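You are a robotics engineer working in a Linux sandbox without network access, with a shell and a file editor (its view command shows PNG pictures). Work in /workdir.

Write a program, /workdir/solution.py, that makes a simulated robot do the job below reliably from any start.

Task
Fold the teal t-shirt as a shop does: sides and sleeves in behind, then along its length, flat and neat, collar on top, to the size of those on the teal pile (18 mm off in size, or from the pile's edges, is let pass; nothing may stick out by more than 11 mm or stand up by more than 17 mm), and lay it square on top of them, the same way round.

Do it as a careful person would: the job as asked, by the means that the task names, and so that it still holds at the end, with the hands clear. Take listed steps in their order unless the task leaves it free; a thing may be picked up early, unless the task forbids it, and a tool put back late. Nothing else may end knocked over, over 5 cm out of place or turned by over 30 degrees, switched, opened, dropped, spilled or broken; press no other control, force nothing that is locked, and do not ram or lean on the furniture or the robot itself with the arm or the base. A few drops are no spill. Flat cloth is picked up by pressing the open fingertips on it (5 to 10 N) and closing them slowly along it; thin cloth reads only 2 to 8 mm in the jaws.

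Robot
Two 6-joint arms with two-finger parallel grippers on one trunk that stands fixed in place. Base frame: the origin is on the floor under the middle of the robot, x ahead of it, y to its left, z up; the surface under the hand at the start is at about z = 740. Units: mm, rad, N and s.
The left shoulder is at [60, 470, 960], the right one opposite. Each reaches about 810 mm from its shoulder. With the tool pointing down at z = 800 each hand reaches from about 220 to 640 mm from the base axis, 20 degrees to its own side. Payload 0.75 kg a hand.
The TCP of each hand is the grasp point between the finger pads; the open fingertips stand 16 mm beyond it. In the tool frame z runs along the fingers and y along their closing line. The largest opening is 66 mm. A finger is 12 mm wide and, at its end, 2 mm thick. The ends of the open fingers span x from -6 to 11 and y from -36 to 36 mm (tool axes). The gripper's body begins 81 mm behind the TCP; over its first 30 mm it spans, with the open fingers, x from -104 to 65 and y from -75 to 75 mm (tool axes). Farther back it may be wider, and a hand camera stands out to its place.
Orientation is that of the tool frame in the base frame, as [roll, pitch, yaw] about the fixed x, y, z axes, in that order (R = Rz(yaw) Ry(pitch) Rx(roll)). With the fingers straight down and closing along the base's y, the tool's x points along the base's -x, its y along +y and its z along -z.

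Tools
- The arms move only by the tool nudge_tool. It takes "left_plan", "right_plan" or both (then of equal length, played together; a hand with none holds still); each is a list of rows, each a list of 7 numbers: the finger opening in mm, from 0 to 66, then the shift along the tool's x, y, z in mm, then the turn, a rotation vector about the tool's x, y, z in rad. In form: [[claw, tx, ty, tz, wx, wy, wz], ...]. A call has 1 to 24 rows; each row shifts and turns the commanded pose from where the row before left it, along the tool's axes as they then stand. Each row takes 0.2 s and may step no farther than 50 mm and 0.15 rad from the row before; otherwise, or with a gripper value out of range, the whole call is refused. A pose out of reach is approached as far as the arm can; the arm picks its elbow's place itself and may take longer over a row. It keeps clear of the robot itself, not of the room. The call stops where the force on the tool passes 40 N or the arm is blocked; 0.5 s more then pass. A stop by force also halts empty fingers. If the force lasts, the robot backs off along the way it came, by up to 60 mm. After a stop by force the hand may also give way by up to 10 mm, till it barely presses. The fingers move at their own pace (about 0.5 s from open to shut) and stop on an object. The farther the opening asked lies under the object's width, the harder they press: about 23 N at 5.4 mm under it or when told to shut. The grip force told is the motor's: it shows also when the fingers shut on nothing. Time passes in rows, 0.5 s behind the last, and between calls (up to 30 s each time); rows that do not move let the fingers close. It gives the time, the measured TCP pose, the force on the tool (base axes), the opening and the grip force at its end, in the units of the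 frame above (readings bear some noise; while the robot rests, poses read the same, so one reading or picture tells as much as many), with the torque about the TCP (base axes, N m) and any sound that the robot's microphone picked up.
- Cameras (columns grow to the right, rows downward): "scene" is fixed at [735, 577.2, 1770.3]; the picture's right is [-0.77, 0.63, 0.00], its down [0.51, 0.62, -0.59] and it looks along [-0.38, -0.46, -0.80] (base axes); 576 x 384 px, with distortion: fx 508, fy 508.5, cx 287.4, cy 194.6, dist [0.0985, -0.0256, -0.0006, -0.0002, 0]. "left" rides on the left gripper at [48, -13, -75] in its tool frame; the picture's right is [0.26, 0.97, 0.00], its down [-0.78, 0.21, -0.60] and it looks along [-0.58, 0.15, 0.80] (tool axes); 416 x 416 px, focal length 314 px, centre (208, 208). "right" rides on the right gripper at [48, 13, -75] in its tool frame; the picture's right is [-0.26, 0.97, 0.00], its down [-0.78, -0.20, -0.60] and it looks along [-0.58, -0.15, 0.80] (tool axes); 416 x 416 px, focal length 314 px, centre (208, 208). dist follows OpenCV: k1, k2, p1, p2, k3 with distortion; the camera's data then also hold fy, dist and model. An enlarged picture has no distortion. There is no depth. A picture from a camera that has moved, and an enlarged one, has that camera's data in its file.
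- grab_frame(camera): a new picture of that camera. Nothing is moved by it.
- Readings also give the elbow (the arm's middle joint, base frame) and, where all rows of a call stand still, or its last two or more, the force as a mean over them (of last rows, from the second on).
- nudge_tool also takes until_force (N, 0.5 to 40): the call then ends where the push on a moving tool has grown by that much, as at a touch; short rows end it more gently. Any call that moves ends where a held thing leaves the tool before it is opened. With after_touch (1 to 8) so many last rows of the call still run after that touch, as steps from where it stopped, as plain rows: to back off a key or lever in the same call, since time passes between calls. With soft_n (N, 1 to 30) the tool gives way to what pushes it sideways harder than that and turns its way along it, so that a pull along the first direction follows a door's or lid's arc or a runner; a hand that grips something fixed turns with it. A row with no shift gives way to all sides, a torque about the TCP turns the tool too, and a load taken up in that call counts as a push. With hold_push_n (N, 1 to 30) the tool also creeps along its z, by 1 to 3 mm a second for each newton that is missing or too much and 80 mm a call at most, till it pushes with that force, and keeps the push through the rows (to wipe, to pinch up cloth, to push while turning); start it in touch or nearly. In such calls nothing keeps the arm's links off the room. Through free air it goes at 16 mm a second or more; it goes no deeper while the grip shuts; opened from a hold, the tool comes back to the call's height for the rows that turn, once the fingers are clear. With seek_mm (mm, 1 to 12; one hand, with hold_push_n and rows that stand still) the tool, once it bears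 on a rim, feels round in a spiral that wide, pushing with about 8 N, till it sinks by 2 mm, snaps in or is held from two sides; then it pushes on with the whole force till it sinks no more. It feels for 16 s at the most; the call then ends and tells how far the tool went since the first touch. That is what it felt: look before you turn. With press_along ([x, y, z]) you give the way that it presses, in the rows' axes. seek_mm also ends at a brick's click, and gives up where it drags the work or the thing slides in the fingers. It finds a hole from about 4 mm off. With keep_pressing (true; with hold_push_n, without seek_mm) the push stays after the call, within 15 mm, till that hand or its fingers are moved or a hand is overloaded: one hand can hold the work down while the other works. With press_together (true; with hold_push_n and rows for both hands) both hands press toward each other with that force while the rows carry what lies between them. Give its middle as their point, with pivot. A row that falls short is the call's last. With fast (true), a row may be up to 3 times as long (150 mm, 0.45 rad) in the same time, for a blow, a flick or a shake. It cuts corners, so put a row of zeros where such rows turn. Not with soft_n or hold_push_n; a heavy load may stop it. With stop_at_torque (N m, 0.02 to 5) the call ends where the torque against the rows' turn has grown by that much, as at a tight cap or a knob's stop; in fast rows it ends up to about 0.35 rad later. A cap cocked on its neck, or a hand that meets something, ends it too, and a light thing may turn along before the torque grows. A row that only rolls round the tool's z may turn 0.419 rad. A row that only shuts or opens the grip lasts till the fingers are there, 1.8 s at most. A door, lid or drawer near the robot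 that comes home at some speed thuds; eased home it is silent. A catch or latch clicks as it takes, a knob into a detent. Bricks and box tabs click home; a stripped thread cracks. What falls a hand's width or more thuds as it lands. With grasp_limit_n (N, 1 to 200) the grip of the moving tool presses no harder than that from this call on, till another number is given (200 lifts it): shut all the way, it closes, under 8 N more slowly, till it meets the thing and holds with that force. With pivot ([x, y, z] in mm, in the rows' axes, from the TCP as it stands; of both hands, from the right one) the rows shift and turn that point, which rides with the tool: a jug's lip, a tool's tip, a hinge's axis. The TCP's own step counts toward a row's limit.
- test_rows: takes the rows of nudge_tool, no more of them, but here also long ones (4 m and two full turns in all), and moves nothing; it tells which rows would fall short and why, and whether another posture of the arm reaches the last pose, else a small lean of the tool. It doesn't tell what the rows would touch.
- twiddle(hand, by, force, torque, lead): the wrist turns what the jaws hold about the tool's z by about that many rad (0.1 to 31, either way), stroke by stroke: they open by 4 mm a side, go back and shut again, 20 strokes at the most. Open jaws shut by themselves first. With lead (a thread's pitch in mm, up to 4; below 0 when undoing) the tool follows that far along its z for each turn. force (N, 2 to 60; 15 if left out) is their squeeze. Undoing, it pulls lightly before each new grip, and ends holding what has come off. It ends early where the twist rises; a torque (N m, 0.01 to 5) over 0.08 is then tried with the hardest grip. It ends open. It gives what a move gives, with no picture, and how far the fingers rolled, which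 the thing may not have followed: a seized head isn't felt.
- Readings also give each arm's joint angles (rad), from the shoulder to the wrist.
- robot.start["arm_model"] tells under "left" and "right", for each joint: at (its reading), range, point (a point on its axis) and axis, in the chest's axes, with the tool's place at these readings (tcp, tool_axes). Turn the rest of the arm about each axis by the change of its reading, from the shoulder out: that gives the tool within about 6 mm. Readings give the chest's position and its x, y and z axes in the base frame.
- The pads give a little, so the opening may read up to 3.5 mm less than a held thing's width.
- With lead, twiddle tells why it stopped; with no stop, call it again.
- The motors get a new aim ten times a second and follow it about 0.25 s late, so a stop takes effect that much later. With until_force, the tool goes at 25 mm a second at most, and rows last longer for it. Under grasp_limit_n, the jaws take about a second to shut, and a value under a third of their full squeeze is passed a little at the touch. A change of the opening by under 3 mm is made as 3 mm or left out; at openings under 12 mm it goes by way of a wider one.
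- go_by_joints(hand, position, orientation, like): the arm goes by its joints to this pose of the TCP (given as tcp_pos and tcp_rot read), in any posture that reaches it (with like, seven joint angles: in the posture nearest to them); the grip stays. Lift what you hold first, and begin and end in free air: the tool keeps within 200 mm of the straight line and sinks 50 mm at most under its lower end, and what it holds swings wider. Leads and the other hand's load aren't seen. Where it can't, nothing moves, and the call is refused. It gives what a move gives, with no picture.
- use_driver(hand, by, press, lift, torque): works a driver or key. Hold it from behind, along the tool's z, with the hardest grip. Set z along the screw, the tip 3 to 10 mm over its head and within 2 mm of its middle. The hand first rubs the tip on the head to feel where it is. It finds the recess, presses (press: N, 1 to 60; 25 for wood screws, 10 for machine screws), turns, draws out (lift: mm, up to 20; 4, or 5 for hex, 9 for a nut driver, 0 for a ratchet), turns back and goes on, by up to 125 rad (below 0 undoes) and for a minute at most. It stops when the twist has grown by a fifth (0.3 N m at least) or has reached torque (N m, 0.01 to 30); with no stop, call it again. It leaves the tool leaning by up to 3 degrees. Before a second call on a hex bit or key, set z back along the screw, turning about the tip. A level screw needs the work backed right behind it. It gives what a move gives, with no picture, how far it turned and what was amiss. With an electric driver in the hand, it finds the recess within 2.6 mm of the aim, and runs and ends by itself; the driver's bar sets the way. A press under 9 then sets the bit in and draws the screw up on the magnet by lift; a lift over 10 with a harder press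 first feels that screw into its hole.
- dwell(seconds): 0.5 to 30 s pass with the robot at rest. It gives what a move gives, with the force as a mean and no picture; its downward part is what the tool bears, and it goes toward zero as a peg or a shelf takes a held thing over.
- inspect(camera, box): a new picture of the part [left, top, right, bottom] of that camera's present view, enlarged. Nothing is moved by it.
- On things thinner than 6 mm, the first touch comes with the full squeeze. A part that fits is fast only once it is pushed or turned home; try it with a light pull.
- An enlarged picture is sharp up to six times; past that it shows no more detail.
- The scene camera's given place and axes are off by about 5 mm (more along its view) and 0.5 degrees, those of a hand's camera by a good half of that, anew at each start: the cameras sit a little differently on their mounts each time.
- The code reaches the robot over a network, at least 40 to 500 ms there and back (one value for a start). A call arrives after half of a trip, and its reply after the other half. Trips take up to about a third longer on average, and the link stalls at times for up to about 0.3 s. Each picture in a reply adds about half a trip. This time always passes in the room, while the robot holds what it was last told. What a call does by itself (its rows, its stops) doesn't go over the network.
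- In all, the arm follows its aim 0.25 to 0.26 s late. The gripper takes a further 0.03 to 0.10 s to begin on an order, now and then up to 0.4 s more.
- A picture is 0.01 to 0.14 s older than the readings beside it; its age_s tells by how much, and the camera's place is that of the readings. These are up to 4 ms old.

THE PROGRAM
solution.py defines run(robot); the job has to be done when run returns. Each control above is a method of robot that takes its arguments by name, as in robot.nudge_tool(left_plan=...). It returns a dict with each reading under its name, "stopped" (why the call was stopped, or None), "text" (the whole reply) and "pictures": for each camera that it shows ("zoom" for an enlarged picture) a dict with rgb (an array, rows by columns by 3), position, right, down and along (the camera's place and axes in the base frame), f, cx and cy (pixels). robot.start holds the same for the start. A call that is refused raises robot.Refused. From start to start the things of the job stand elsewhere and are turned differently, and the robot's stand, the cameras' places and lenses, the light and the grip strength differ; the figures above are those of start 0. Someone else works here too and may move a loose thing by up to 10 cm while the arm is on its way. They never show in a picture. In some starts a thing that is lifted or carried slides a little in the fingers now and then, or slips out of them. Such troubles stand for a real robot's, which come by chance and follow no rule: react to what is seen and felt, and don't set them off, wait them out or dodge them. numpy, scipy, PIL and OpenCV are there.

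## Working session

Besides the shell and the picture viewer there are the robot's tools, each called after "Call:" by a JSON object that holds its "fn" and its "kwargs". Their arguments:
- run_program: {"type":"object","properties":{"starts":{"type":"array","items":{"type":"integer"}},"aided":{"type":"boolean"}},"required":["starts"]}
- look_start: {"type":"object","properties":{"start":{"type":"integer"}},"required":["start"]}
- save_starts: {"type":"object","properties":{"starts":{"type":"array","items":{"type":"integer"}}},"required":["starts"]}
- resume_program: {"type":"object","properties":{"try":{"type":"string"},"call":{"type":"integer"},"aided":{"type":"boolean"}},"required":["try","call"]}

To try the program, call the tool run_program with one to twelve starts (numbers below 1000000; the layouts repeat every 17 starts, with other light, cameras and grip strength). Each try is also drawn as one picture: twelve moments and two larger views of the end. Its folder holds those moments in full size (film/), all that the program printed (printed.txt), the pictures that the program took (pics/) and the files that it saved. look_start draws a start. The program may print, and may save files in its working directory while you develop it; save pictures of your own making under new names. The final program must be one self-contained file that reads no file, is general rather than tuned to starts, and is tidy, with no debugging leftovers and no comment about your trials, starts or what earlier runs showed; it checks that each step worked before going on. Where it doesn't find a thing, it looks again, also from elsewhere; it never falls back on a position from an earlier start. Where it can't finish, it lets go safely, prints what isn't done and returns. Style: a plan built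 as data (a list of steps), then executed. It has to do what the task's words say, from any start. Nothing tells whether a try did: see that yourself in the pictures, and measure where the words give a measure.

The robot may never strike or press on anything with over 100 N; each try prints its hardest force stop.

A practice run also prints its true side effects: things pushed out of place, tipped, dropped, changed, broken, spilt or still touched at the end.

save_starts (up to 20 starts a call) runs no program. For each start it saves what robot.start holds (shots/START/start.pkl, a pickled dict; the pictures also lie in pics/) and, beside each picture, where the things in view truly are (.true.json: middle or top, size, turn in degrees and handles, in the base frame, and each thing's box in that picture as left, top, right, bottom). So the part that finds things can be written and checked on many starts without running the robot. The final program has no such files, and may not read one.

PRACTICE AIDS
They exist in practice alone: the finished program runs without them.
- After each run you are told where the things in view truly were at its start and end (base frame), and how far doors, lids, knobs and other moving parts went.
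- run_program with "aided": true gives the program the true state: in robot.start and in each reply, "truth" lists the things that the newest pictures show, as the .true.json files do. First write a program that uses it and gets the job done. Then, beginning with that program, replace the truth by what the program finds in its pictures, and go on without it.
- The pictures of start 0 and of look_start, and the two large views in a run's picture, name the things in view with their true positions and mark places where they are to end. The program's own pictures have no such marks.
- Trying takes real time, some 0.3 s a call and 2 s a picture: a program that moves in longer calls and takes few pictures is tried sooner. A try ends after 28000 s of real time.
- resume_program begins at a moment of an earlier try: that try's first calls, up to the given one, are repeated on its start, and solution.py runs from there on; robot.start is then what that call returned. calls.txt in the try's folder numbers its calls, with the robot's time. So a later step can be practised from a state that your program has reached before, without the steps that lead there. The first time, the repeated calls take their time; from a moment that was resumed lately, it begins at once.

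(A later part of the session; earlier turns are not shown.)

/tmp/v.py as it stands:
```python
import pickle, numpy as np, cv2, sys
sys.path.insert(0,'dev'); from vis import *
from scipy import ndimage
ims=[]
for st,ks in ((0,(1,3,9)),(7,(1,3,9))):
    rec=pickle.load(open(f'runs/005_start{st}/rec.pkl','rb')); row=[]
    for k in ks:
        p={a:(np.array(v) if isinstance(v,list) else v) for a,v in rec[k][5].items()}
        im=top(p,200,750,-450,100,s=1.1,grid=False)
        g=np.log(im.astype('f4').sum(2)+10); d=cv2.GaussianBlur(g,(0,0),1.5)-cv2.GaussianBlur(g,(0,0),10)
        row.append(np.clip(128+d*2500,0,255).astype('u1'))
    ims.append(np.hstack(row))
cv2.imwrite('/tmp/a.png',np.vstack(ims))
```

```bash
cd /workdir; cat m3.sh mk.sh; wc -l d3/*.py; cat d3/a.py
```

```text
#!/bin/bash
cd /workdir; ./mk.sh d3/a.py d3/b.py d3/dev.py d3/v.py d3/c.py d3/d.py d3/e.py
#!/bin/bash
cd /workdir; cat "$@" > solution.py; python3 -m py_compile solution.py && date
   211 d3/a.py
   240 d3/b.py
   190 d3/c.py
   108 d3/d.py
    68 d3/dev.py
   413 d3/e.py
  1205 d3/sol018.py
  1227 d3/sol019.py
     4 d3/v.py
    12 d3/x.py
  3678 total
"""Folds the teal t-shirt as a shop does and lays it on the teal pile.

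The hands spread the shirt face up, tuck each side in behind, and fold the strip along its length as they lay it
on the pile. The pile lies beyond the left hand's reach, so the right hand slides it near and back again.
"""
import re

import numpy as np
import cv2
from scipy import ndimage, optimize
from scipy.spatial.transform import Rotation


class Trouble(Exception):
    """A step did not have its effect."""


def expect(condition, otherwise):
    if not condition:
        raise Trouble(otherwise)


# ---------------------------------------------------------------- the arms' geometry

HANDS = ('left', 'right')
SIDE = {'left': 1, 'right': -1}
OTHER = {'left': 'right', 'right': 'left'}
UP = np.array([0., 0., 1.])
TABLE, TRUNK_FRONT, TRUNK_TOP = 740., 172., 830.
SHOULDER = {'left': np.array([60., 470., 960.]), 'right': np.array([60., -470., 960.])}
UPPER_ARM, FOREARM, WRIST, BEND = 305.85, 300., 199.7, 0.196
LIMITS = np.array([[-2.95, 2.95], [-1.7, 1.19], [0.57, 3.], [-2.3, 2.3], [0.15, 2.1], [-2.9, 2.9]])
FINGERTIP, OPEN = 16., 66.
GRIPPER_BODY = np.array([[x, s * y, z] for x, y, z in ((-104, 35, -81), (70, 35, -70), (20, 70, -81), (-20, 70, -81))
                         for s in (1, -1)], float)
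CAMERA = {'left': (np.array([48., -13., -75.]), np.array([[.26, .97, 0.], [-.78, .21, -.6], [-.58, .15, .8]]).T),
          'right': (np.array([48., 13., -75.]), np.array([[-.26, .97, 0.], [-.78, -.2, -.6], [-.58, -.15, .8]]).T)}


def unit(v):
    v = np.asarray(v, float)
    return v / max(np.linalg.norm(v), 1e-9)


def way(angle):
    return np.array([np.cos(angle), np.sin(angle)])


def angle_of(v):
    return float(np.arctan2(v[1], v[0]))


def across(v):
    return np.array([-v[1], v[0]])


def wrap(angle):
    return (angle + np.pi) % (2 * np.pi) - np.pi


def spin(v, angle):
    c, s = np.cos(angle), np.sin(angle)
    return np.stack([v[..., 0] * c - v[..., 1] * s, v[..., 0] * s + v[..., 1] * c], -1)


def turn(vector):
    return Rotation.from_rotvec(vector).as_matrix()


def at(xy, height):
    return np.array([xy[0], xy[1], TABLE + height])


def azimuth(hand, p):
    return angle_of(np.asarray(p[:2]) - SHOULDER[hand][:2])


def pose(p, lean=(0., 0.), yaw=0.):
    """A tool pose as six numbers: its place, the way its fingers lean from straight down, and its yaw."""
    return np.array([*p, *lean, yaw], float)


def shift(xy=(0., 0.), rise=0.):
    return pose([*xy, rise])


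def axes(q):
    return turn([q[4], -q[3], 0.]) @ turn([0., 0., q[5]]) @ np.diag([-1., 1., -1.])


def fingertips(q):
    return q[:3] + FINGERTIP * axes(q)[:, 2]


def pose_of(hand, p, rot):
    z = rot[:, 2]
    lean = unit(z[:2]) * np.arccos(np.clip(-z[2], -1, 1))
    y = turn([lean[1], -lean[0], 0.]).T @ rot[:, 1]
    ahead = azimuth(hand, p - WRIST * z)
    return pose(p, lean, ahead + wrap(angle_of(y) - np.pi / 2 - ahead))


def joints(hand, q):
    """The arm's joint angles at a pose, or None beyond its reach."""
    rot = axes(q)
    w = q[:3] - rot[:, 2] * WRIST - SHOULDER[hand]
    d = np.linalg.norm(w)
    if not 60 < d < UPPER_ARM + FOREARM - 0.5:
        return None
    rise = np.arctan2(w[2], np.hypot(w[0], w[1]))
    upper = rise + np.arccos((UPPER_ARM ** 2 + d * d - FOREARM ** 2) / (2 * UPPER_ARM * d))
    fore = rise - np.arccos((FOREARM ** 2 + d * d - UPPER_ARM ** 2) / (2 * FOREARM * d))
    m = (turn([0., 0., angle_of(w)]) @ turn([0., -fore, 0.])).T @ rot @ np.array([[0, 0, -1.], [0, 1, 0], [1, 0, 0]])
    wrist = np.arctan2(m[1, 0], -m[2, 0]), np.arccos(np.clip(m[0, 0], -1, 1)), np.arctan2(m[0, 1], m[0, 2])
    return np.array([angle_of(w), np.pi / 2 - upper - BEND, upper + BEND - fore, *wrist])


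def tool_at(shoulder, j):
    """The TCP's place and axes at these joint angles; takes one posture or many."""
    base, upper, fore = j[..., 0], j[..., 1] + BEND, j[..., 1] + j[..., 2] - np.pi / 2
    out = UPPER_ARM * np.sin(upper) + FOREARM * np.cos(fore)
    wrist = np.stack([out * np.cos(base), out * np.sin(base), UPPER_ARM * np.cos(upper) - FOREARM * np.sin(fore)], -1)
    rot = (Rotation.from_euler('ZY', np.stack([base, fore], -1)) * Rotation.from_euler('XYX', j[..., 3:])).as_matrix()
    rot = rot @ np.array([[0, 0, 1.], [0, 1, 0], [-1, 0, 0]])
    return shoulder + wrist + WRIST * rot[..., 2], rot


def with_offsets(hand, q, offsets):
    """The pose that the tool has if the joints stand off by these angles."""
    j = joints(hand, q)
    if j is None:
        return q
    moved = pose_of(hand, *tool_at(SHOULDER[hand], j + offsets))
    moved[5] = q[5] + wrap(moved[5] - q[5])
    return moved


def reaches(hand, q):
    """Whether the arm gets to a pose within its joints' ranges and with the gripper clear of the trunk."""
    j, body = joints(hand, q), q[:3] + GRIPPER_BODY @ axes(q).T
    room = np.hypot(np.maximum(body[:, 0] - TRUNK_FRONT, 0), np.maximum(body[:, 2] - TRUNK_TOP, 0)).min()
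    return j is not None and (LIMITS[:, 0] < j).all() and (j < LIMITS[:, 1]).all() and room > 12


def leaning_out(hand, xy, posed):
    """The first pose that the arm reaches as the lean that is added to it grows outward, or else the nearest."""
    outward, tried = way(azimuth(hand, xy)), []
    for extra in np.arange(0., 2.2, 0.02):
        q = posed(extra * outward)
        j = joints(hand, q)
        if j is not None and j[1] < LIMITS[1, 1] and j[2] > LIMITS[2, 0] and j[4] < LIMITS[4, 1]:
            return q
        tried.append(q)
    return min(tried, key=lambda q: np.linalg.norm(q[:3] - WRIST * axes(q)[:, 2] - SHOULDER[hand]))


def within_reach(hand, q):
    return leaning_out(hand, q, lambda extra: pose(q[:3], q[3:5] + extra, q[5]))


def tipped(xy, height, yaw, lean):
    """The pose with the fingertips at this place."""
    q = pose(at(xy, height), lean, yaw)
    return q - pose(FINGERTIP * axes(q)[:, 2])


def fingers_at(hand, xy, height, yaw, lean=(0., 0.)):
    """The pose with the fingertips at this place, leaning outward as far as the arm needs."""
    return leaning_out(hand, xy, lambda extra: tipped(xy, height, yaw, lean + extra))


def aloft(hand, p, yaw=None):
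    """An easy pose for the hand at a place in free air."""
    ahead = azimuth(hand, p)
    return pose(p, 0.4 * way(ahead), ahead if yaw is None else yaw)


def parked(hand):
    return aloft(hand, [360, SIDE[hand] * 330, 1060])


def looking(hand, eye, target, down=None):
    """The pose that puts a hand's camera at eye, looking at a place on the table, the picture's bottom toward down."""
    eye = np.asarray(eye, float)
    along = unit(at(target, 0) - eye)
    down = np.append(way(SIDE[hand] * np.pi / 2 if down is None else down), 0.)
    down = unit(down - along * (down @ along))
    u, _, v = np.linalg.svd(CAMERA[hand][1])
    rot = np.column_stack([np.cross(down, along), down, along]) @ (u @ v).T
    return pose_of(hand, eye - rot @ CAMERA[hand][0], rot)


def looking_down(hand, xy):
    """The pose with the camera straight over a place, which then shows between the fingers."""
    ahead = azimuth(hand, xy) - 0.25 * SIDE[hand]
    return looking(hand, [*xy, 1270.], xy + 135 * way(ahead), ahead + np.pi)


def pinch_pose(hand, xy, yaws, height=0., least_lean=0., most_turn=1.3):
    """Level fingertips at xy, as near to one of the yaws and as upright as reach allows; None if there is no such pose."""
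    ahead = azimuth(hand, xy)
    for off in (o for o in (0, .1, -.1, .2, -.2, .3, -.3, .45, -.45, .6, -.6, .9, -.9, 1.2, -1.2) if abs(o) <= most_turn):
        for tilt in np.arange(least_lean, 0.9, 0.05):
            for yaw in (ahead + wrap(y + off - ahead) for y in yaws):
                for lean in (tilt, -tilt) if tilt < 0.56 and not least_lean else (tilt,):
                    q = tipped(xy, height, yaw, lean * way(yaw))
                    if reaches(hand, q + shift(rise=40)) and reaches(hand, q + shift(rise=-12)):
                        return q
    return None
```

```bash
cd /workdir; cat d3/b.py
```

```text
# ---------------------------------------------------------------- seeing

CELL = 2.
CORNER = np.array([100., -900.])
MAP_SHAPE = (420, 760)
FINGER_OUTLINES = ([(0, 95), (126, 92), (126, 156), (0, 382)], [(308, 141), (416, 204), (416, 416), (328, 416), (285, 190)])
TABLE_TINT = np.array([0.35, -0.4])
EMBLEM_RADIUS = 42.


def place_of(cells):
    return CORNER + CELL * np.asarray(cells, float)


MAP = place_of(np.moveaxis(np.indices(MAP_SHAPE), 0, -1)).astype(np.float32)


def disc(radius):
    size = 2 * int(round(radius / CELL)) + 1
    return cv2.getStructuringElement(cv2.MORPH_ELLIPSE, (size, size))


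def grown(mask, radius):
    return cv2.dilate(mask.astype(np.uint8), disc(radius)) > 0


def shrunk(mask, radius):
    return cv2.erode(mask.astype(np.uint8), disc(radius), borderValue=0) > 0


def blurred(image, sigma, mask=None):
    if mask is None:
        return cv2.GaussianBlur(image.astype(np.float32), (0, 0), sigma)
    return blurred(image * mask, sigma) / (blurred(mask, sigma) + 1e-4)


class View:
    """A picture of a hand's camera, with its colours as red and blue against green, and its light."""

    def __init__(self, hand, picture, q):
        self.hand, self.joints, self.read_tcp = hand, joints(hand, q), q[:3]
        self.eye = np.array(picture['position'], float)
        self.rot = np.column_stack([picture[k] for k in ('right', 'down', 'along')]).astype(float)
        self.mount = axes(q).T @ (self.eye - q[:3]), axes(q).T @ self.rot
        self.focal, self.centre = float(picture['f']), np.array([picture['cx'], picture['cy']], float) - 0.5
        self.rgb = np.asarray(picture['rgb'])  # DEV
        clear = np.ones(picture['rgb'].shape[:2], np.uint8)
        for outline in FINGER_OUTLINES:
            cv2.fillPoly(clear, [np.array(outline, np.int32)], 0)
        self.clear = clear if hand == 'left' else clear[:, ::-1].copy()
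        logs = np.log(blurred(np.asarray(picture['rgb']), 0.7) + 4)
        self.colours = np.dstack([logs[..., 0] - logs[..., 1], logs[..., 2] - logs[..., 1], logs[..., 1]])
        brown = (self.clear > 0) & (np.abs(self.colours[..., :2] - TABLE_TINT).max(2) < 0.17) & (logs[..., 1] > 3.9)
        if brown.mean() > 0.08:
            self.colours[..., :2] -= (np.median(self.colours[brown, :2], axis=0) - TABLE_TINT).astype(np.float32)

    def pixels(self, xy, height=0.):
        d = (xy - self.eye[:2]).astype(np.float32) @ self.rot[:2].astype(np.float32)
        d += ((TABLE + height - self.eye[2]) * self.rot[2]).astype(np.float32)
        return np.where(d[..., 2:] > 1, d[..., :2] / np.maximum(d[..., 2:], 1) * self.focal + self.centre, -9).astype(np.float32)

    def rays(self, xy):
        pixels = self.pixels(xy)
        return np.column_stack([(pixels - self.centre) / self.focal, np.ones(len(pixels))])

    def from_above(self, height=0.):
        """Red, blue and light as maps of the plane at that height, and where the maps are filled."""
        pixels = self.pixels(MAP, height)
        colours = cv2.remap(self.colours, pixels, None, cv2.INTER_LINEAR, borderMode=cv2.BORDER_REPLICATE)
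        steep = np.linalg.norm(MAP - self.eye[:2].astype(np.float32), axis=2) < 1.5 * (self.eye[2] - TABLE - height)
        return (*cv2.split(colours), (cv2.remap(self.clear, pixels, None, cv2.INTER_NEAREST) > 0) & steep)


def is_table(red, blue):
    return (np.abs(red - TABLE_TINT[0]) < 0.13) & (np.abs(blue - TABLE_TINT[1]) < 0.2)


def is_card(red, blue, light):
    return (red < -0.05) & (blue > -0.06) & (light > 4.2)


def is_teal(red, blue):
    return (red < 0.05) & (blue < -0.1 - 0.4 * np.maximum(red + 0.15, 0)) & (blue > -0.6)


def marks_of(view):
    """Scratches on the table and creases in flat card as a map, and the cells where they stand out."""
    red, blue, light, seen = view.from_above()
    fine = light - 3.2 - cv2.medianBlur(np.clip(light * 100 - 320, 0, 255).astype(np.uint8), 11).astype(np.float32) / 100
    marks = np.zeros(MAP_SHAPE, np.float32)
    for flat, sign in ((is_table(red, blue), 1), (is_card(red, blue, light), -1)):
        flat = shrunk(grown(flat & seen, 4), 12)
        if flat.sum() > 500:
            relief = (fine - blurred(fine, 5, flat)) * sign
            marks += np.clip(relief / (1.48 * np.median(np.abs(relief[flat]))) - 1, 0, 7) * flat
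    strength = cv2.cornerMinEigenVal(marks, 5)
    cells = np.argwhere((strength == cv2.dilate(strength, disc(14))) & (strength > 0.15))
    return marks, cells[np.argsort(-strength[tuple(cells.T)])[:50]], seen


def matches(a, b, reach, half=12):
    """Pairs of places on the maps of two views that show the same marks."""
    span, found = half + int(reach / CELL), []
    wide_a, wide_b = np.pad(a[0], span), np.pad(b[0], span)
    for i, j in a[1][b[2][tuple(a[1].T)]]:
        patch = wide_a[i + span - half:i + span + half + 1, j + span - half:j + span + half + 1]
        window = wide_b[i:i + 2 * span + 1, j:j + 2 * span + 1]
        energy = cv2.boxFilter(window ** 2, -1, patch.shape, normalize=False)[half:-half, half:-half]
        score = cv2.matchTemplate(window, patch, cv2.TM_CCORR) / np.sqrt((energy + 20) * ((patch ** 2).sum() + 20))
        u, v = np.unravel_index(score.argmax(), score.shape)
        if score[u, v] > 0.5 and 0 < min(u, v) and max(u, v) < len(score) - 1:
            peak = [(s[0] - s[2]) / (2 * (s[0] - 2 * s[1] + s[2]) - 1e-9) for s in (score[u - 1:u + 2, v], score[u, v - 1:v + 2])]
            found.append([i, j, i + u + peak[0] + half - span, j + v + peak[1] + half - span])
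    found = np.array(found, np.float32).reshape(-1, 2, 2)
    if len(found) >= 5:
        fit, good = cv2.estimateAffine2D(found[:, 0].copy(), found[:, 1].copy(), ransacReprojThreshold=2.2)
        if fit is not None and good.sum() >= 5 and np.abs(fit[:, :2] - np.eye(2)).max() < 0.25:
            return place_of(found[good[:, 0] > 0])
    return found[:0]


class Calibration:
    """Each arm's joint offsets and camera mount, found from marks that several views have in common."""
    SPREAD = np.array([*np.radians([1., .6, .6, 3., 2., 2., .3, .3, .3]), 2., 2., 2.])

    def __init__(self):
        self.values = np.zeros((2, 12))

    def offsets(self, hand):
        return (self.values[HANDS.index(hand)] * self.SPREAD)[:6]

    def cameras(self, views, values):
        own = values[[HANDS.index(v.hand) for v in views]] * self.SPREAD
        tcp, rot = tool_at(np.array([SHOULDER[v.hand] for v in views]), np.array([v.joints for v in views]) + own[:, :6])
        eye = tcp + np.einsum('nij,nj->ni', rot, np.array([v.mount[0] for v in views]) + own[:, 9:])
        return tcp, eye, rot @ turn(own[:, 6:9]) @ np.array([v.mount[1] for v in views])

    def correct(self, views):
        for view, _, eye, rot in zip(views, *self.cameras(views, self.values)):
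            view.eye, view.rot = eye, rot

    def fit(self, views, reach):
        """Refines the values and returns, for each hand, how many marks agree with them."""
        marks, owners, rays = [marks_of(v) for v in views], [], []
        for a in range(len(views)):
            for b in range(a):
                found = matches(marks[a], marks[b], reach)
                owners += [(a, b)] * len(found)
                rays += list(zip(views[a].rays(found[:, 0]), views[b].rays(found[:, 1])))
        if not owners:
            return dict.fromkeys(HANDS, 0)
        owners, rays, read = np.array(owners), np.array(rays), np.array([v.read_tcp for v in views])

        def misfit(values, loose):
            tcp, eye, rot = self.cameras(views, values.reshape(2, 12))
            ray, eye = np.einsum('nkij,nkj->nki', rot[owners], rays), eye[owners]
            hit = eye[..., :2] + ray[..., :2] * (TABLE + 0.5 - eye[..., 2:]) / ray[..., 2:]
            gap = hit[:, 0] - hit[:, 1]
            gap = gap / np.sqrt(1 + np.linalg.norm(gap, axis=1, keepdims=True) / loose) / loose ** 0.5
            return np.concatenate([gap.ravel(), values, (tcp - read).ravel() / 15])

        for loose in (6., 1.):
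            result = optimize.least_squares(misfit, self.values.ravel(), args=(loose,), loss='soft_l1', max_nfev=12)
            self.values = result.x.reshape(2, 12)
        self.correct(views)
        agree = np.linalg.norm(result.fun[:2 * len(owners)].reshape(-1, 2), axis=1) < 1.3
        log('  calib', len(owners), agree.sum(), np.degrees(self.offsets('left')).round(1), np.degrees(self.offsets('right')).round(1))  # DEV
        return {h: int(np.isin(owners[agree], [k for k, v in enumerate(views) if v.hand == h]).any(1).sum()) for h in HANDS}


class Map:
    """What several views show of the plane at one height, each place taken from the steepest view."""

    def __init__(self, views, height=0.):
        self.red, blue, light, weights = (np.zeros(MAP_SHAPE, np.float32) for _ in range(4))
        for view in views:
            *layers, seen = view.from_above(height)
            off = np.linalg.norm(MAP - view.eye[:2].astype(np.float32), axis=2)
            weight = seen / (off + 0.35 * (view.eye[2] - TABLE))
            better = weight > weights
            for ours, new in zip((self.red, blue, light, weights), (*layers, weight)):
                ours[better] = new[better]
        self.teal = grown(shrunk((weights > 0) & is_teal(self.red, blue) & (light < 5.45), 4), 4)
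        self.cloth = ndimage.binary_fill_holes(shrunk(grown(self.teal, 6), 6))

    def pieces(self, without=False, least=4000.):
        """The separate pieces of teal cloth, the largest first."""
        count, labels, stats, _ = cv2.connectedComponentsWithStats((self.cloth & ~np.asarray(without)).astype(np.uint8))
        order = sorted(range(1, count), key=lambda k: -stats[k, 4])
        masks = [labels == k for k in order if stats[k, 4] * CELL ** 2 > least]
        return [Shape(mask, mask & ~self.teal) for mask in masks if np.median(self.red[mask]) < -0.12]


class Shape:
    """A piece of cloth as the map shows it."""

    def __init__(self, mask, ink):
        self.mask, self.ink, self.points = mask, ink, MAP[mask].astype(float)
        self.middle, self.area = self.points.mean(0), mask.sum() * CELL ** 2
        contours = cv2.findContours(mask.astype(np.uint8), cv2.RETR_EXTERNAL, cv2.CHAIN_APPROX_NONE)[0]
        self.outline = place_of(max(contours, key=len)[:, 0, ::-1])

    def tip(self, toward):
        """Where the cloth reaches farthest that way, and the way that it points there."""
        reach = self.outline @ unit(toward)
        tip = self.outline[reach > reach.max() - 3].mean(0)
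        tip = self.outline[np.linalg.norm(self.outline - tip, axis=1).argmin()]
        return tip, unit(tip - self.points[np.linalg.norm(self.points - tip, axis=1) < 45].mean(0))

    def span(self, origin, along, breadth=1e4):
        """From where to where the cloth lies on a line, or in a band round it."""
        offsets = self.points - origin
        lengths = (offsets @ along)[np.abs(offsets @ across(along)) < breadth]
        expect(len(lengths) > 20, 'the cloth does not lie where it was laid')
        return np.percentile(lengths, [0.2, 99.8])

    def edges(self, origin, along, stations):
        """How far the right and the left edge lie to the left of a line, at these lengths along it."""
        return np.array([self.span(origin + along * length, across(along), 4) for length in stations]).T

    def axis(self, origin, along, stations, weights=(0.5, 0.5)):
        """The line that runs with the edges: half way between them, or with other weights nearer to one."""
        for _ in range(3):
            slope, offset = np.polyfit(stations, np.array(weights) @ self.edges(origin, along, stations), 1)
            origin, along = origin + across(along) * offset, way(angle_of(along) + np.arctan(slope))
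        return origin, along

    def box(self, near_angle):
        """The least box round the cloth: its place and turn, and its size."""
        middle, size, degrees = cv2.minAreaRect(self.outline.astype(np.float32))
        quarters = np.round((near_angle - np.radians(degrees)) / (np.pi / 2))
        return np.array([*middle, np.radians(degrees) + quarters * np.pi / 2]), np.array(size[::-1] if quarters % 2 else size)

    def emblem(self):
        """The middle of the round print on the chest, or None if it does not show."""
        stamp = disc(EMBLEM_RADIUS).astype(np.float32)
        share = cv2.filter2D(self.ink.astype(np.float32), -1, stamp / stamp.sum())
        return MAP[share > share.max() - 0.04].mean(0).astype(float) if share.max() > 0.4 else None
```

```bash
cd /workdir; cat d3/dev.py d3/v.py d3/c.py
```

```text
import pickle
V={}; KEPT_VIEWS=[]; COUNT={}
def log(*a):
    with open('log.txt','a') as f:
        with np.printoptions(suppress=True,linewidth=250): print(*a,file=f)
def cell_of(xy): return (np.asarray(xy,float)-CORNER)/CELL
CENTRES=[(481,137),(368,-62),(354,35),(353,-45),(352,-45),(439,-117),(393,-25),(523,88),(456,96),(423,118),(534,77),(432,64),(552,118),(475,42),(473,42),(490,-160),(544,92)]
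def layout(t): return int(np.argmin(np.linalg.norm(np.array(CENTRES)-t['centre'][:2],axis=1)))
def note_move(s,tracks,off):
    r=s.reading
    with np.printoptions(suppress=True,linewidth=250):
        log(' t',r['time_s'],r['stopped'] or '','SHORT' if off>=60 else '',*[f"| {h[0]} {s.where(h)[:3].round(0)} {s.where(h)[3:].round(2)} err {(s.read(h)-s.command[h])[:3].round(0)} F {r[h+'_ft_force']} gap {r[h+'_finger_gap']}" for h in tracks])
    for l in r['text'].split('\n'):
        if 'reach' in l or 'clear' in l or 'short' in l: log('   NOTE',l[:260])
def keep_view(v):
    KEPT_VIEWS.append(v)
    with open('views.pkl','ab') as f: pickle.dump({k:x for k,x in v.__dict__.items() if k not in ('colours','clear')},f)
    log('  view',len(KEPT_VIEWS)-1,v.hand)
def shirt_of(r):
    for t in r.get('truth') or []:
        if t['name']=='teal t-shirt': return t
def tell(robot,cams=('right','left','scene')):
    if 'truth' not in robot.start: return
    for c in cams:
        r=robot.grab_frame(camera=c); t=shirt_of(r)
        for u in r.get('truth') or []:
            if u['name']=='folded teal t-shirt': log('  SLAB',u['centre'],u['yaw'])
        if t: log('  TRUTH',{k:t[k] for k in t if k not in ('name','box','handles')}); return t
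def draw(views,name=None,height=0.,pts=(),polys=(),box=None,zoom=1):
    out=np.zeros(MAP_SHAPE+(3,),'u1'); W=np.zeros(MAP_SHAPE)
    for v in views:
        seen=v.from_above(height)[3]; w=seen/(np.linalg.norm(MAP-v.eye[:2],axis=2)+0.35*(v.eye[2]-TABLE))
        im=cv2.remap(np.ascontiguousarray(v.rgb),v.pixels(MAP,height),None,cv2.INTER_LINEAR); b=w>W; out[b]=im[b]; W[b]=w[b]
    out=cv2.resize(out,None,fx=zoom,fy=zoom,interpolation=cv2.INTER_CUBIC)
    c=lambda p:tuple(int(round((t+.5)*zoom-.5)) for t in cell_of(p[:2])[::-1])
    for x in range(200,900,100):
        for y in range(-800,600,100): cv2.circle(out,c((x,y)),1 if y and x!=400 else 2,(255,255,0),-1)
    for k,p in enumerate(pts): cv2.circle(out,c(p),3,[(255,0,0),(255,0,255),(0,0,255),(255,255,255)][k%4],1)
    for k,P in enumerate(polys): cv2.polylines(out,[np.array([c(p) for p in P],'i4')],True,[(255,0,0),(255,0,255),(0,0,255)][k%3],1)
    if box is not None:
        (i0,j0),(i1,j1)=(np.clip(cell_of(b),0,None).astype(int)*zoom for b in (box[:2],box[2:])); out=out[i0:i1,j0:j1]
    out=np.ascontiguousarray(out[::-1,::-1])
    if name: cv2.imwrite(name,out[...,::-1])
    return out
def numbered(name):
    COUNT[name]=COUNT.get(name,-1)+1; return name+('_%d'%COUNT[name] if COUNT[name] else '')
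def record(job,views,name,middle=0.):
    t=tell(job.arms.robot,(views[-1].hand,)) if name!='m2' else None
    draw(views,numbered(name)+'.png',zoom=2,box=np.array([170,-340+middle,770,340+middle]),pts=[np.array(c[:2]) for c in t['own_corners']+[t['neck']]] if t else [])
def outline_at(p): return [p[:2]+spin(np.array(k)*[122,107.5],p[2]) for k in ((1,1),(1,-1),(-1,-1),(-1,1))]
def record_pile(job,views,size):
    log('PILE',job.pile.round(2),np.round(size,2)); tell(job.arms.robot,('right',))
    draw(views,numbered('p')+'.png',52 if job.on_pile else 36,zoom=2,box=np.array([*(job.pile[:2]-190),*(job.pile[:2]+190)]),polys=[outline_at(job.pile)])
def zoom(robot,name,p,half=(85,70)):
    c=robot.start['pictures']['scene']
    d=np.asarray(p,float)-c['position']; x,y=np.array([d@c['right'],d@c['down']])/(d@c['along'])*c['f']+[c['cx'],c['cy']]
    x,y=np.clip(x,half[0],575-half[0]),np.clip(y,half[1],383-half[1]); r=robot.inspect(camera='scene',box=[int(x-half[0]),int(y-half[1]),int(x+half[0]),int(y+half[1])])
    cv2.imwrite(numbered(name)+'.png',r['pictures']['zoom']['rgb'][...,::-1]); t=shirt_of(r)
    if t: log('  TRUTH',name,{k:t[k] for k in t if k not in ('name','box','handles')})
def record_packet(job,views,place,top,name):
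    draw(views,numbered(name)+'.png',top+14,zoom=3,box=np.array([*(place[:2]-180),*(place[:2]+180)]),polys=[outline_at(place)])
    s=min(Map(views,top+12).pieces(),key=lambda p:np.linalg.norm(p.middle-place[:2])); u=way(place[2]); e=s.emblem()
    log('PACKET',name,place.round(2),'len',s.span(place[:2],u).round(),'edges',*s.edges(place[:2],u,np.arange(-90,91,30)).round(),'emblem',None if e is None else spin(e-place[:2],-place[2]).round())
    zoom(job.arms.robot,name+'z',at(place[:2],top+20),(70,58))
def finish(job):
    log('HOME',job.home,job.pile); tell(job.arms.robot)
def choose_variant(robot):
    L=layout(shirt_of(robot.start)); V.update(variant(ORDER.index(L) if L in ORDER else 0)); log('layout',L,V)
ORDER=[0,1,2,4,5,6,7,9,11,13,15,16]
def variant(n):
    V.update(glide=4.,plean=.3)
    return dict(sw=40.,halves=((104,99),(107,102),(103,103))[n%3],wipe1=16,lean1=(0.,-.15)[n//3%2],short=(3,-3)[n//6],apex=142,wipe2=24,px=388,pa=.22,lw=48.,half=(48,58)[n%2],loff=(.25,.1)[n//2%2],lpush=9.,slack=1,sym=1.,peel=120,hang=236,flean=.35,plow=17,lgap=44.,lwipe=20,chest=243)
# ---------------------------------------------------------------- moving

CLOSING = (1, 1, 1, 0.7, 0.35, 0)
PLAY = np.array([9, 9, 9, 0.04, 0.04, 0.04])


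def twist(a, b):
    return 20 * Rotation.from_matrix(axes(a).T @ axes(a + (b - a) / 20)).magnitude()


def row(a, b, gap):
    rot = axes(a)
    return [float(v) for v in (gap, *(rot.T @ (b - a)[:3]), *Rotation.from_matrix(rot.T @ axes(b)).as_rotvec())]


def rows_needed(legs, step, angle):
    return 1 + int(max(max(np.linalg.norm((b - a)[:3]) / step, twist(a, b) / angle) for a, b in legs.values()))


def path(*stations):
    """Turns a list of poses for both hands into a list for each hand."""
    return {h: [station[h] for station in stations] for h in stations[0]}


class Arms:
    """Moves the hands along true poses in the base frame, and looks through their cameras."""

    def __init__(self, robot):
        self.robot, self.reading, self.calibration = robot, robot.start, Calibration()
        self.command = {h: self.read(h) for h in HANDS}
        self.gap = dict.fromkeys(HANDS, OPEN)

    def read(self, hand):
        rot = Rotation.from_euler('xyz', self.reading[hand + '_tcp_rot']).as_matrix()
        return pose_of(hand, np.array(self.reading[hand + '_tcp_pos'], float), rot)

    def where(self, hand):
        return with_offsets(hand, self.read(hand), self.calibration.offsets(hand))

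    def aim(self, hand, rise=0.):
        return with_offsets(hand, self.command[hand], self.calibration.offsets(hand)) + shift(rise=rise)

    def command_for(self, hand, q):
        return with_offsets(hand, within_reach(hand, q), -self.calibration.offsets(hand))

    def holds(self, hand, least=0.5):
        return self.gap[hand] == 0 and least < self.reading[hand + '_finger_gap'] < 22

    def catch_up(self, hand):
        """Where a row falls short, the robot's command stays behind the one that is kept here."""
        lag = self.read(hand) - self.command[hand]
        lag[5] = wrap(lag[5])
        self.command[hand] += lag - np.clip(lag, -PLAY, PLAY)

    def view(self, hand):
        view = View(hand, self.robot.grab_frame(camera=hand)['pictures'][hand], self.read(hand))
        self.calibration.correct([view])
        self.catch_up(hand)
        keep_view(view)  # DEV
        return view

    def look(self, **poses):
        self.move(gaps=dict.fromkeys(poses, OPEN), **poses)
        return [self.view(h) for h in poses]

    def in_rows(self, steps):
        """The steps from the present command on, those that are too long for one row in parts."""
        before, parts = self.command, []
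        for step in steps:
            count = rows_needed({h: (before[h], q) for h, (q, _) in step.items()}, 49, 0.142)
            parts += [{h: (before[h] + (q - before[h]) * k / count, gap) for h, (q, gap) in step.items()}
                      for k in range(1, count + 1)]
            before = {h: q for h, (q, _) in step.items()}
        return parts

    def play(self, tracks, push=None):
        """Plays equally long lists of (commanded pose, gap), one for each hand named; with push, pressing down."""
        steps, shortfalls = [dict(zip(tracks, step)) for step in zip(*tracks.values())], 0
        while steps:
            steps, call = self.in_rows(steps), {}
            for hand in tracks:
                poses = [self.command[hand]] + [step[hand][0] for step in steps[:24]]
                call[hand + '_plan'] = [row(a, b, step[hand][1]) for a, b, step in zip(poses, poses[1:], steps)]
            if push:
                down = unit(sum(axes(self.command[h]).T @ -UP for h in tracks))
                call.update(hold_push_n=push, press_along=[float(v) for v in down])
            try:
                self.reading = self.robot.nudge_tool(**call)
            except self.robot.Refused as refusal:
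                raise Trouble(f'a move was refused: {refusal}')
            short = dict(re.findall(r'(left|right) hand out of reach.*?row (\d+)', self.reading['text']))
            done = min([24, len(steps), *map(int, short.values())])
            for hand, (q, gap) in steps[done - 1].items():
                self.command[hand], self.gap[hand] = q.copy(), gap
            note_move(self, tracks, 60 * len(short))  # DEV
            if self.reading['stopped']:
                self.command.update({h: self.read(h) for h in tracks})
                raise Trouble(self.reading['stopped'])
            for hand in short:
                self.catch_up(hand)
            shortfalls += bool(short)
            expect(shortfalls < 6, 'a hand fell short of its aim')
            steps = steps[done + (bool(short) and len(steps) > done + 1):]

    def move(self, step=45., gaps=None, rest=0, push=None, **paths):
        """Takes the hands together through lists of poses; the fingers go to gaps as they set off."""
        gaps = {h: (gaps or {}).get(h, self.gap[h]) for h in paths}
        paths = {h: [self.aim(h)] + list(np.atleast_2d(p)) for h, p in paths.items()}
        tracks = {h: [] for h in paths}
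        for leg in range(len(next(iter(paths.values()))) - 1):
            ends = {h: (p[leg], p[leg + 1]) for h, p in paths.items()}
            count = rows_needed(ends, step, 0.125)
            for hand, (a, b) in ends.items():
                tracks[hand] += [(self.command_for(hand, a + (b - a) * k / count), gaps[hand]) for k in range(1, count + 1)]
        self.play({h: track + track[-1:] * rest for h, track in tracks.items()}, push)

    def carry(self, step=45., rest=0, **paths):
        """A move in which the hands that are shut must keep their cloth."""
        self.move(step, rest=rest, **paths)
        expect(all(self.holds(h) for h in HANDS if self.gap[h] == 0), 'the cloth slipped out of a hand')

    def lags(self, **goals):
        """What the soft joints leave between the hands and their goals."""
        return {h: pose(np.clip((self.aim(h) - self.where(h))[:3], -30, 30)) for h in goals}

    def settle(self, **goals):
        self.move(**{h: goals[h] + lag for h, lag in self.lags(**goals).items()})

    def pinch(self, width, push, **poses):
        """Presses the open fingertips on the cloth under the poses and closes them along it."""
        wanted = poses  # DEV
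        poses = {h: q - shift(3.5 * way(azimuth(h, q)) + 5.5 * q[3:5]) for h, q in poses.items()}
        self.move(gaps=dict.fromkeys(poses, width), **{h: [q + shift(rise=75), q + shift(rise=18)] for h, q in poses.items()})
        if max(np.linalg.norm((q - self.where(h))[:3]) for h, q in poses.items()) > 42:
            self.settle(**{h: q + shift(rise=18) for h, q in poses.items()})
        goals = {h: self.command[h] + pose(np.clip((q - self.where(h))[:3] + 3 * UP, [-20, -20, -38], 20)) for h, q in poses.items()}
        try:
            self.play({h: [(goal, width * share) for share in CLOSING] for h, goal in goals.items()}, push)
            shut = all(self.reading[h + '_finger_gap'] < 22 for h in poses)
        except Trouble:
            shut = False
        if not shut:
            log('   RECLOSE')  # DEV
            self.play({h: [(self.command[h] - shift(rise=8), 0.)] * 3 for h in poses})
        for hand in poses:
            self.command[hand][2] = self.read(hand)[2] - 10
            log('   pinch miss', hand, (fingertips(self.where(hand)) - fingertips(wanted[hand])).round(1), 'gap', self.reading[hand + '_finger_gap'])  # DEV

    def grasp(self, width, poses, deeper, push=7., least=1.5):
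        """Pinches, and again a little deeper with each hand that has got too little."""
        for _ in range(3):
            self.pinch(width, push, **poses)
            poses = {h: q + shift(deeper[h]) for h, q in poses.items() if not self.holds(h, least)}
            if not poses:
                return
        expect(all(self.holds(h) for h in poses), 'the fingers did not get the cloth')

    def release(self, hands, gap, wipe=(0., 0.), rise=130.):
        """Opens the fingers while they wipe that way, then lifts them off the cloth."""
        try:
            ends = {h: self.command_for(h, self.aim(h) + shift(wipe)) - self.command[h] for h in hands}
            self.play({h: [(self.command[h] + ends[h] * gone, gap * share)
                           for gone, share in ((.25, .35), (.6, .7), (.9, 1), (1, 1))] for h in hands})
        except Trouble as trouble:
            print('while letting go:', trouble)
        self.move(gaps=dict.fromkeys(hands, gap), **{h: [self.aim(h, 40), self.aim(h, rise)] for h in hands})


class Pair:
    """Both hands with cloth between them, placed as one; the heading is the way from the right hand to the left."""

    def __init__(self, arms):
        self.start = {h: arms.where(h) for h in HANDS}
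        left, right = (fingertips(self.start[h])[:2] for h in HANDS)
        self.middle, self.span = (left + right) / 2, np.linalg.norm(left - right)
        self.heading = np.pi / 2 + wrap(angle_of(left - right) - np.pi / 2)
        log('PAIR', self.middle.round(1), round(self.span, 1), round(self.heading, 3))  # DEV

    def __call__(self, middle, heading, height, forward=0., inward=(0., 0.), keep=0., slack=0.):
        """The fingers lean forward and inward by so much, and keep this share of the slant that they pinched with."""
        line, poses = way(heading), {}
        for (hand, side), toward in zip(SIDE.items(), inward):
            start = self.start[hand]
            square = np.pi * np.round((start[5] - self.heading) / np.pi)
            yaw = heading + square + keep * (start[5] - self.heading - square)
            lean = -forward * across(line) - side * toward * line + keep * spin(start[3:5], heading - self.heading)
            poses[hand] = fingers_at(hand, middle + side * line * (self.span - slack) / 2, height, yaw, lean)
        return poses
```

```bash
cd /workdir; cat d3/d.py
```

```text
# ---------------------------------------------------------------- sliding the pile

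PILE_HALF = np.array([121., 107.])
PILE_TOP, PILE_GYRATION = 41., 88.


def footprint(place, margin):
    """The map's cells under the pile when it has this place (x, y, turn)."""
    return (np.abs(spin(MAP - place[:2], -place[2])) < PILE_HALF + margin).all(2)


def beyond(v):
    return np.maximum(v, 0)


def grid(*ranges):
    return np.stack(np.meshgrid(*ranges, indexing='ij'), -1).reshape(-1, len(ranges))


def fit_pile(cloth, near, turns, margin):
    """The place at which the pile's tapering shape lies best along the cloth's outline, and how well: 1 if all round."""
    offsets = CELL * (np.moveaxis(np.indices((191, 191)), 0, -1) - 95.)
    window = np.ix_(*(np.flatnonzero(np.abs(line - at_) < 320) for line, at_ in ((MAP[:, 0, 0], near[0]), (MAP[0, :, 1], near[1]))))
    scores = []
    for angle in turns:
        along, aside = np.moveaxis(spin(offsets, 0.025 - angle), -1, 0)
        out = np.maximum(np.abs(along) - PILE_HALF[0] + 7, np.abs(aside) - PILE_HALF[1] + 9 - 0.055 * along) - margin
        inner, outer = (np.abs(out - side) < 8 for side in (-8, 8))
        stamp = inner / inner.sum() - outer / outer.sum()
        scores.append(cv2.filter2D(cloth[window].astype(np.float32), -1, stamp, borderType=cv2.BORDER_CONSTANT))
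    weights = beyond(np.array(scores) - np.max(scores) + 0.06)
    weights /= weights.sum()
    return np.array([*np.einsum('kij,ijn->n', weights, MAP[window]), weights.sum((1, 2)) @ turns]), np.max(scores)


class Push:
    """The arcs that take the pile from places to others when the right fingertips push on one of its faces."""

    def __init__(self, start, end, fence):
        start, end = np.broadcast_arrays(np.atleast_2d(start), np.atleast_2d(end))
        change = end - start
        turned = change[:, 2]
        self.travel = np.hypot(change[:, 0], change[:, 1]) / np.sinc(turned / 2 / np.pi) + 1e-6
        heading = np.arctan2(change[:, 1], change[:, 0]) - turned / 2 - start[:, 2]
        face = np.round(heading / (np.pi / 2)).astype(int)
        skew, depth, breadth = heading - face * np.pi / 2, PILE_HALF[face % 2], PILE_HALF[1 - face % 2]
        ideal_spot = (-turned / self.travel * PILE_GYRATION ** 2 - depth * np.sin(skew)) / np.cos(skew)
        spot = np.clip(ideal_spot, 52 - breadth, breadth - 52)
        share = np.linspace(0, 1, 13)[:, None]
        chord = self.travel * share * np.sinc(turned * share / 2 / np.pi)
        course = start[:, 2] + heading + turned * share / 2
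        self.places = start + np.stack([chord * np.cos(course), chord * np.sin(course), turned * share], -1)
        self.facing = self.places[..., 2] + face * np.pi / 2
        self.tips = self.places[..., :2] + spin(np.stack([-depth - 6, spot], -1), self.facing)
        slip = self.travel * (0.25 * np.abs(skew) + beyond(np.abs(skew) - 0.15))
        self.cost = (0.02 * self.travel + 1.5 * slip + 60 * beyond(np.abs(skew) - 0.35) + 8 * (spot / 60) ** 2
                     + 0.8 * beyond(np.abs(ideal_spot - spot) - 12) + 2 * self.clash(*fence))

    def clash(self, post, outward):
        """By how much the hand leaves its reach, or it or the pile meets the trunk or crosses the fence."""
        ahead = np.stack([np.cos(self.facing), np.sin(self.facing)], -1)
        wrist = np.linalg.norm(self.tips - 50 * ahead - SHOULDER['right'][:2], axis=-1)
        hand = (beyond(wrist - 595) + beyond(260 - wrist) + beyond((self.tips - post) @ outward + 25)
                + beyond(TRUNK_FRONT + 105 + 55 * beyond(ahead[..., 0]) - self.tips[..., 0]))
        corners = self.places[:, :, None, :2] + spin(PILE_HALF * grid((1, -1), (1, -1)), self.places[..., 2:])
        pile = (beyond(TRUNK_FRONT + 45 - corners[..., 0]) + beyond((corners - post) @ outward)).max(2)
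        return hand.max(0) + beyond(pile - pile[0]).max(0)


def off_goal(places, goal, weights):
    change = np.atleast_2d(places) - goal
    return np.linalg.norm(np.column_stack([spin(change[:, :2], -goal[2]), change[:, 2]]) * weights, axis=1)


def next_push(place, goal, weights, fence):
    """The best push: to a place near the goal, or to one from which a second push gets there."""
    near = goal + grid(np.arange(-24, 25, 4), np.arange(-24, 25, 4), np.arange(-.25, .26, .025))
    via = grid(np.arange(320, 581, 10), np.arange(-760, -160, 20), np.arange(-.9, .91, .06))
    second = Push(via, goal, fence)
    costs = np.append(0.5 * Push(place, near, fence).cost + 1.5 * off_goal(near, goal, weights),
                      0.3 * Push(place, via, fence).cost + 0.5 * second.cost + 0.015 * second.travel + 14)
    return Push(place, np.vstack([near, via])[costs.argmin()], fence), costs.min()


def push_pile(arms, push):
    """Pushes the bottom shirt along, stretch by stretch, with the open fingertips gliding on the table."""
    facing, tips = push.facing[:, 0], push.tips[:, 0]
    ahead = azimuth('right', tips[6])
    yaw = facing - facing[6] + ahead + wrap(facing[6] - ahead)

    def pushing(k, back=0., height=3.):
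        return fingers_at('right', tips[k] - back * way(facing[k]), height, yaw[k], V['plean'] * way(facing[k]))

    if max(abs(yaw[k] - azimuth('right', pushing(k, 40)[:3] - WRIST * axes(pushing(k, 40))[:, 2])) for k in (0, 6, 12)) > 2.8:
        yaw -= np.pi * np.sign(yaw[6] - ahead)
    stations = range(0, 13, 1 if push.travel[0] > 240 else 2 if push.travel[0] > 120 else 4)
    try:
        arms.move(gaps={'right': OPEN}, right=[pushing(0, 55, 170), pushing(0, 42, 22)], left=[parked('left')] * 2)
        arms.settle(right=pushing(0, 40, 6))
        level = arms.aim('right')[2] - pushing(0, 40)[2]
        for stretch in np.array_split(stations, 1 + int(push.travel[0] / 130)) + [[12]]:
            lag = arms.lags(right=None)['right'][:2] * (0.7 if len(stretch) > 1 else 1)
            arms.move(30, push=V['glide'], right=[pushing(k) + shift(lag, level) for k in stretch])
    except Trouble as trouble:
        print('while sliding the pile:', trouble)
    arms.command['right'][2] = arms.read('right')[2] - 3
    back = -way(facing[-1])
    arms.move(right=[arms.aim('right', 12) + shift(30 * back), arms.aim('right', 150) + shift(45 * back)])
```

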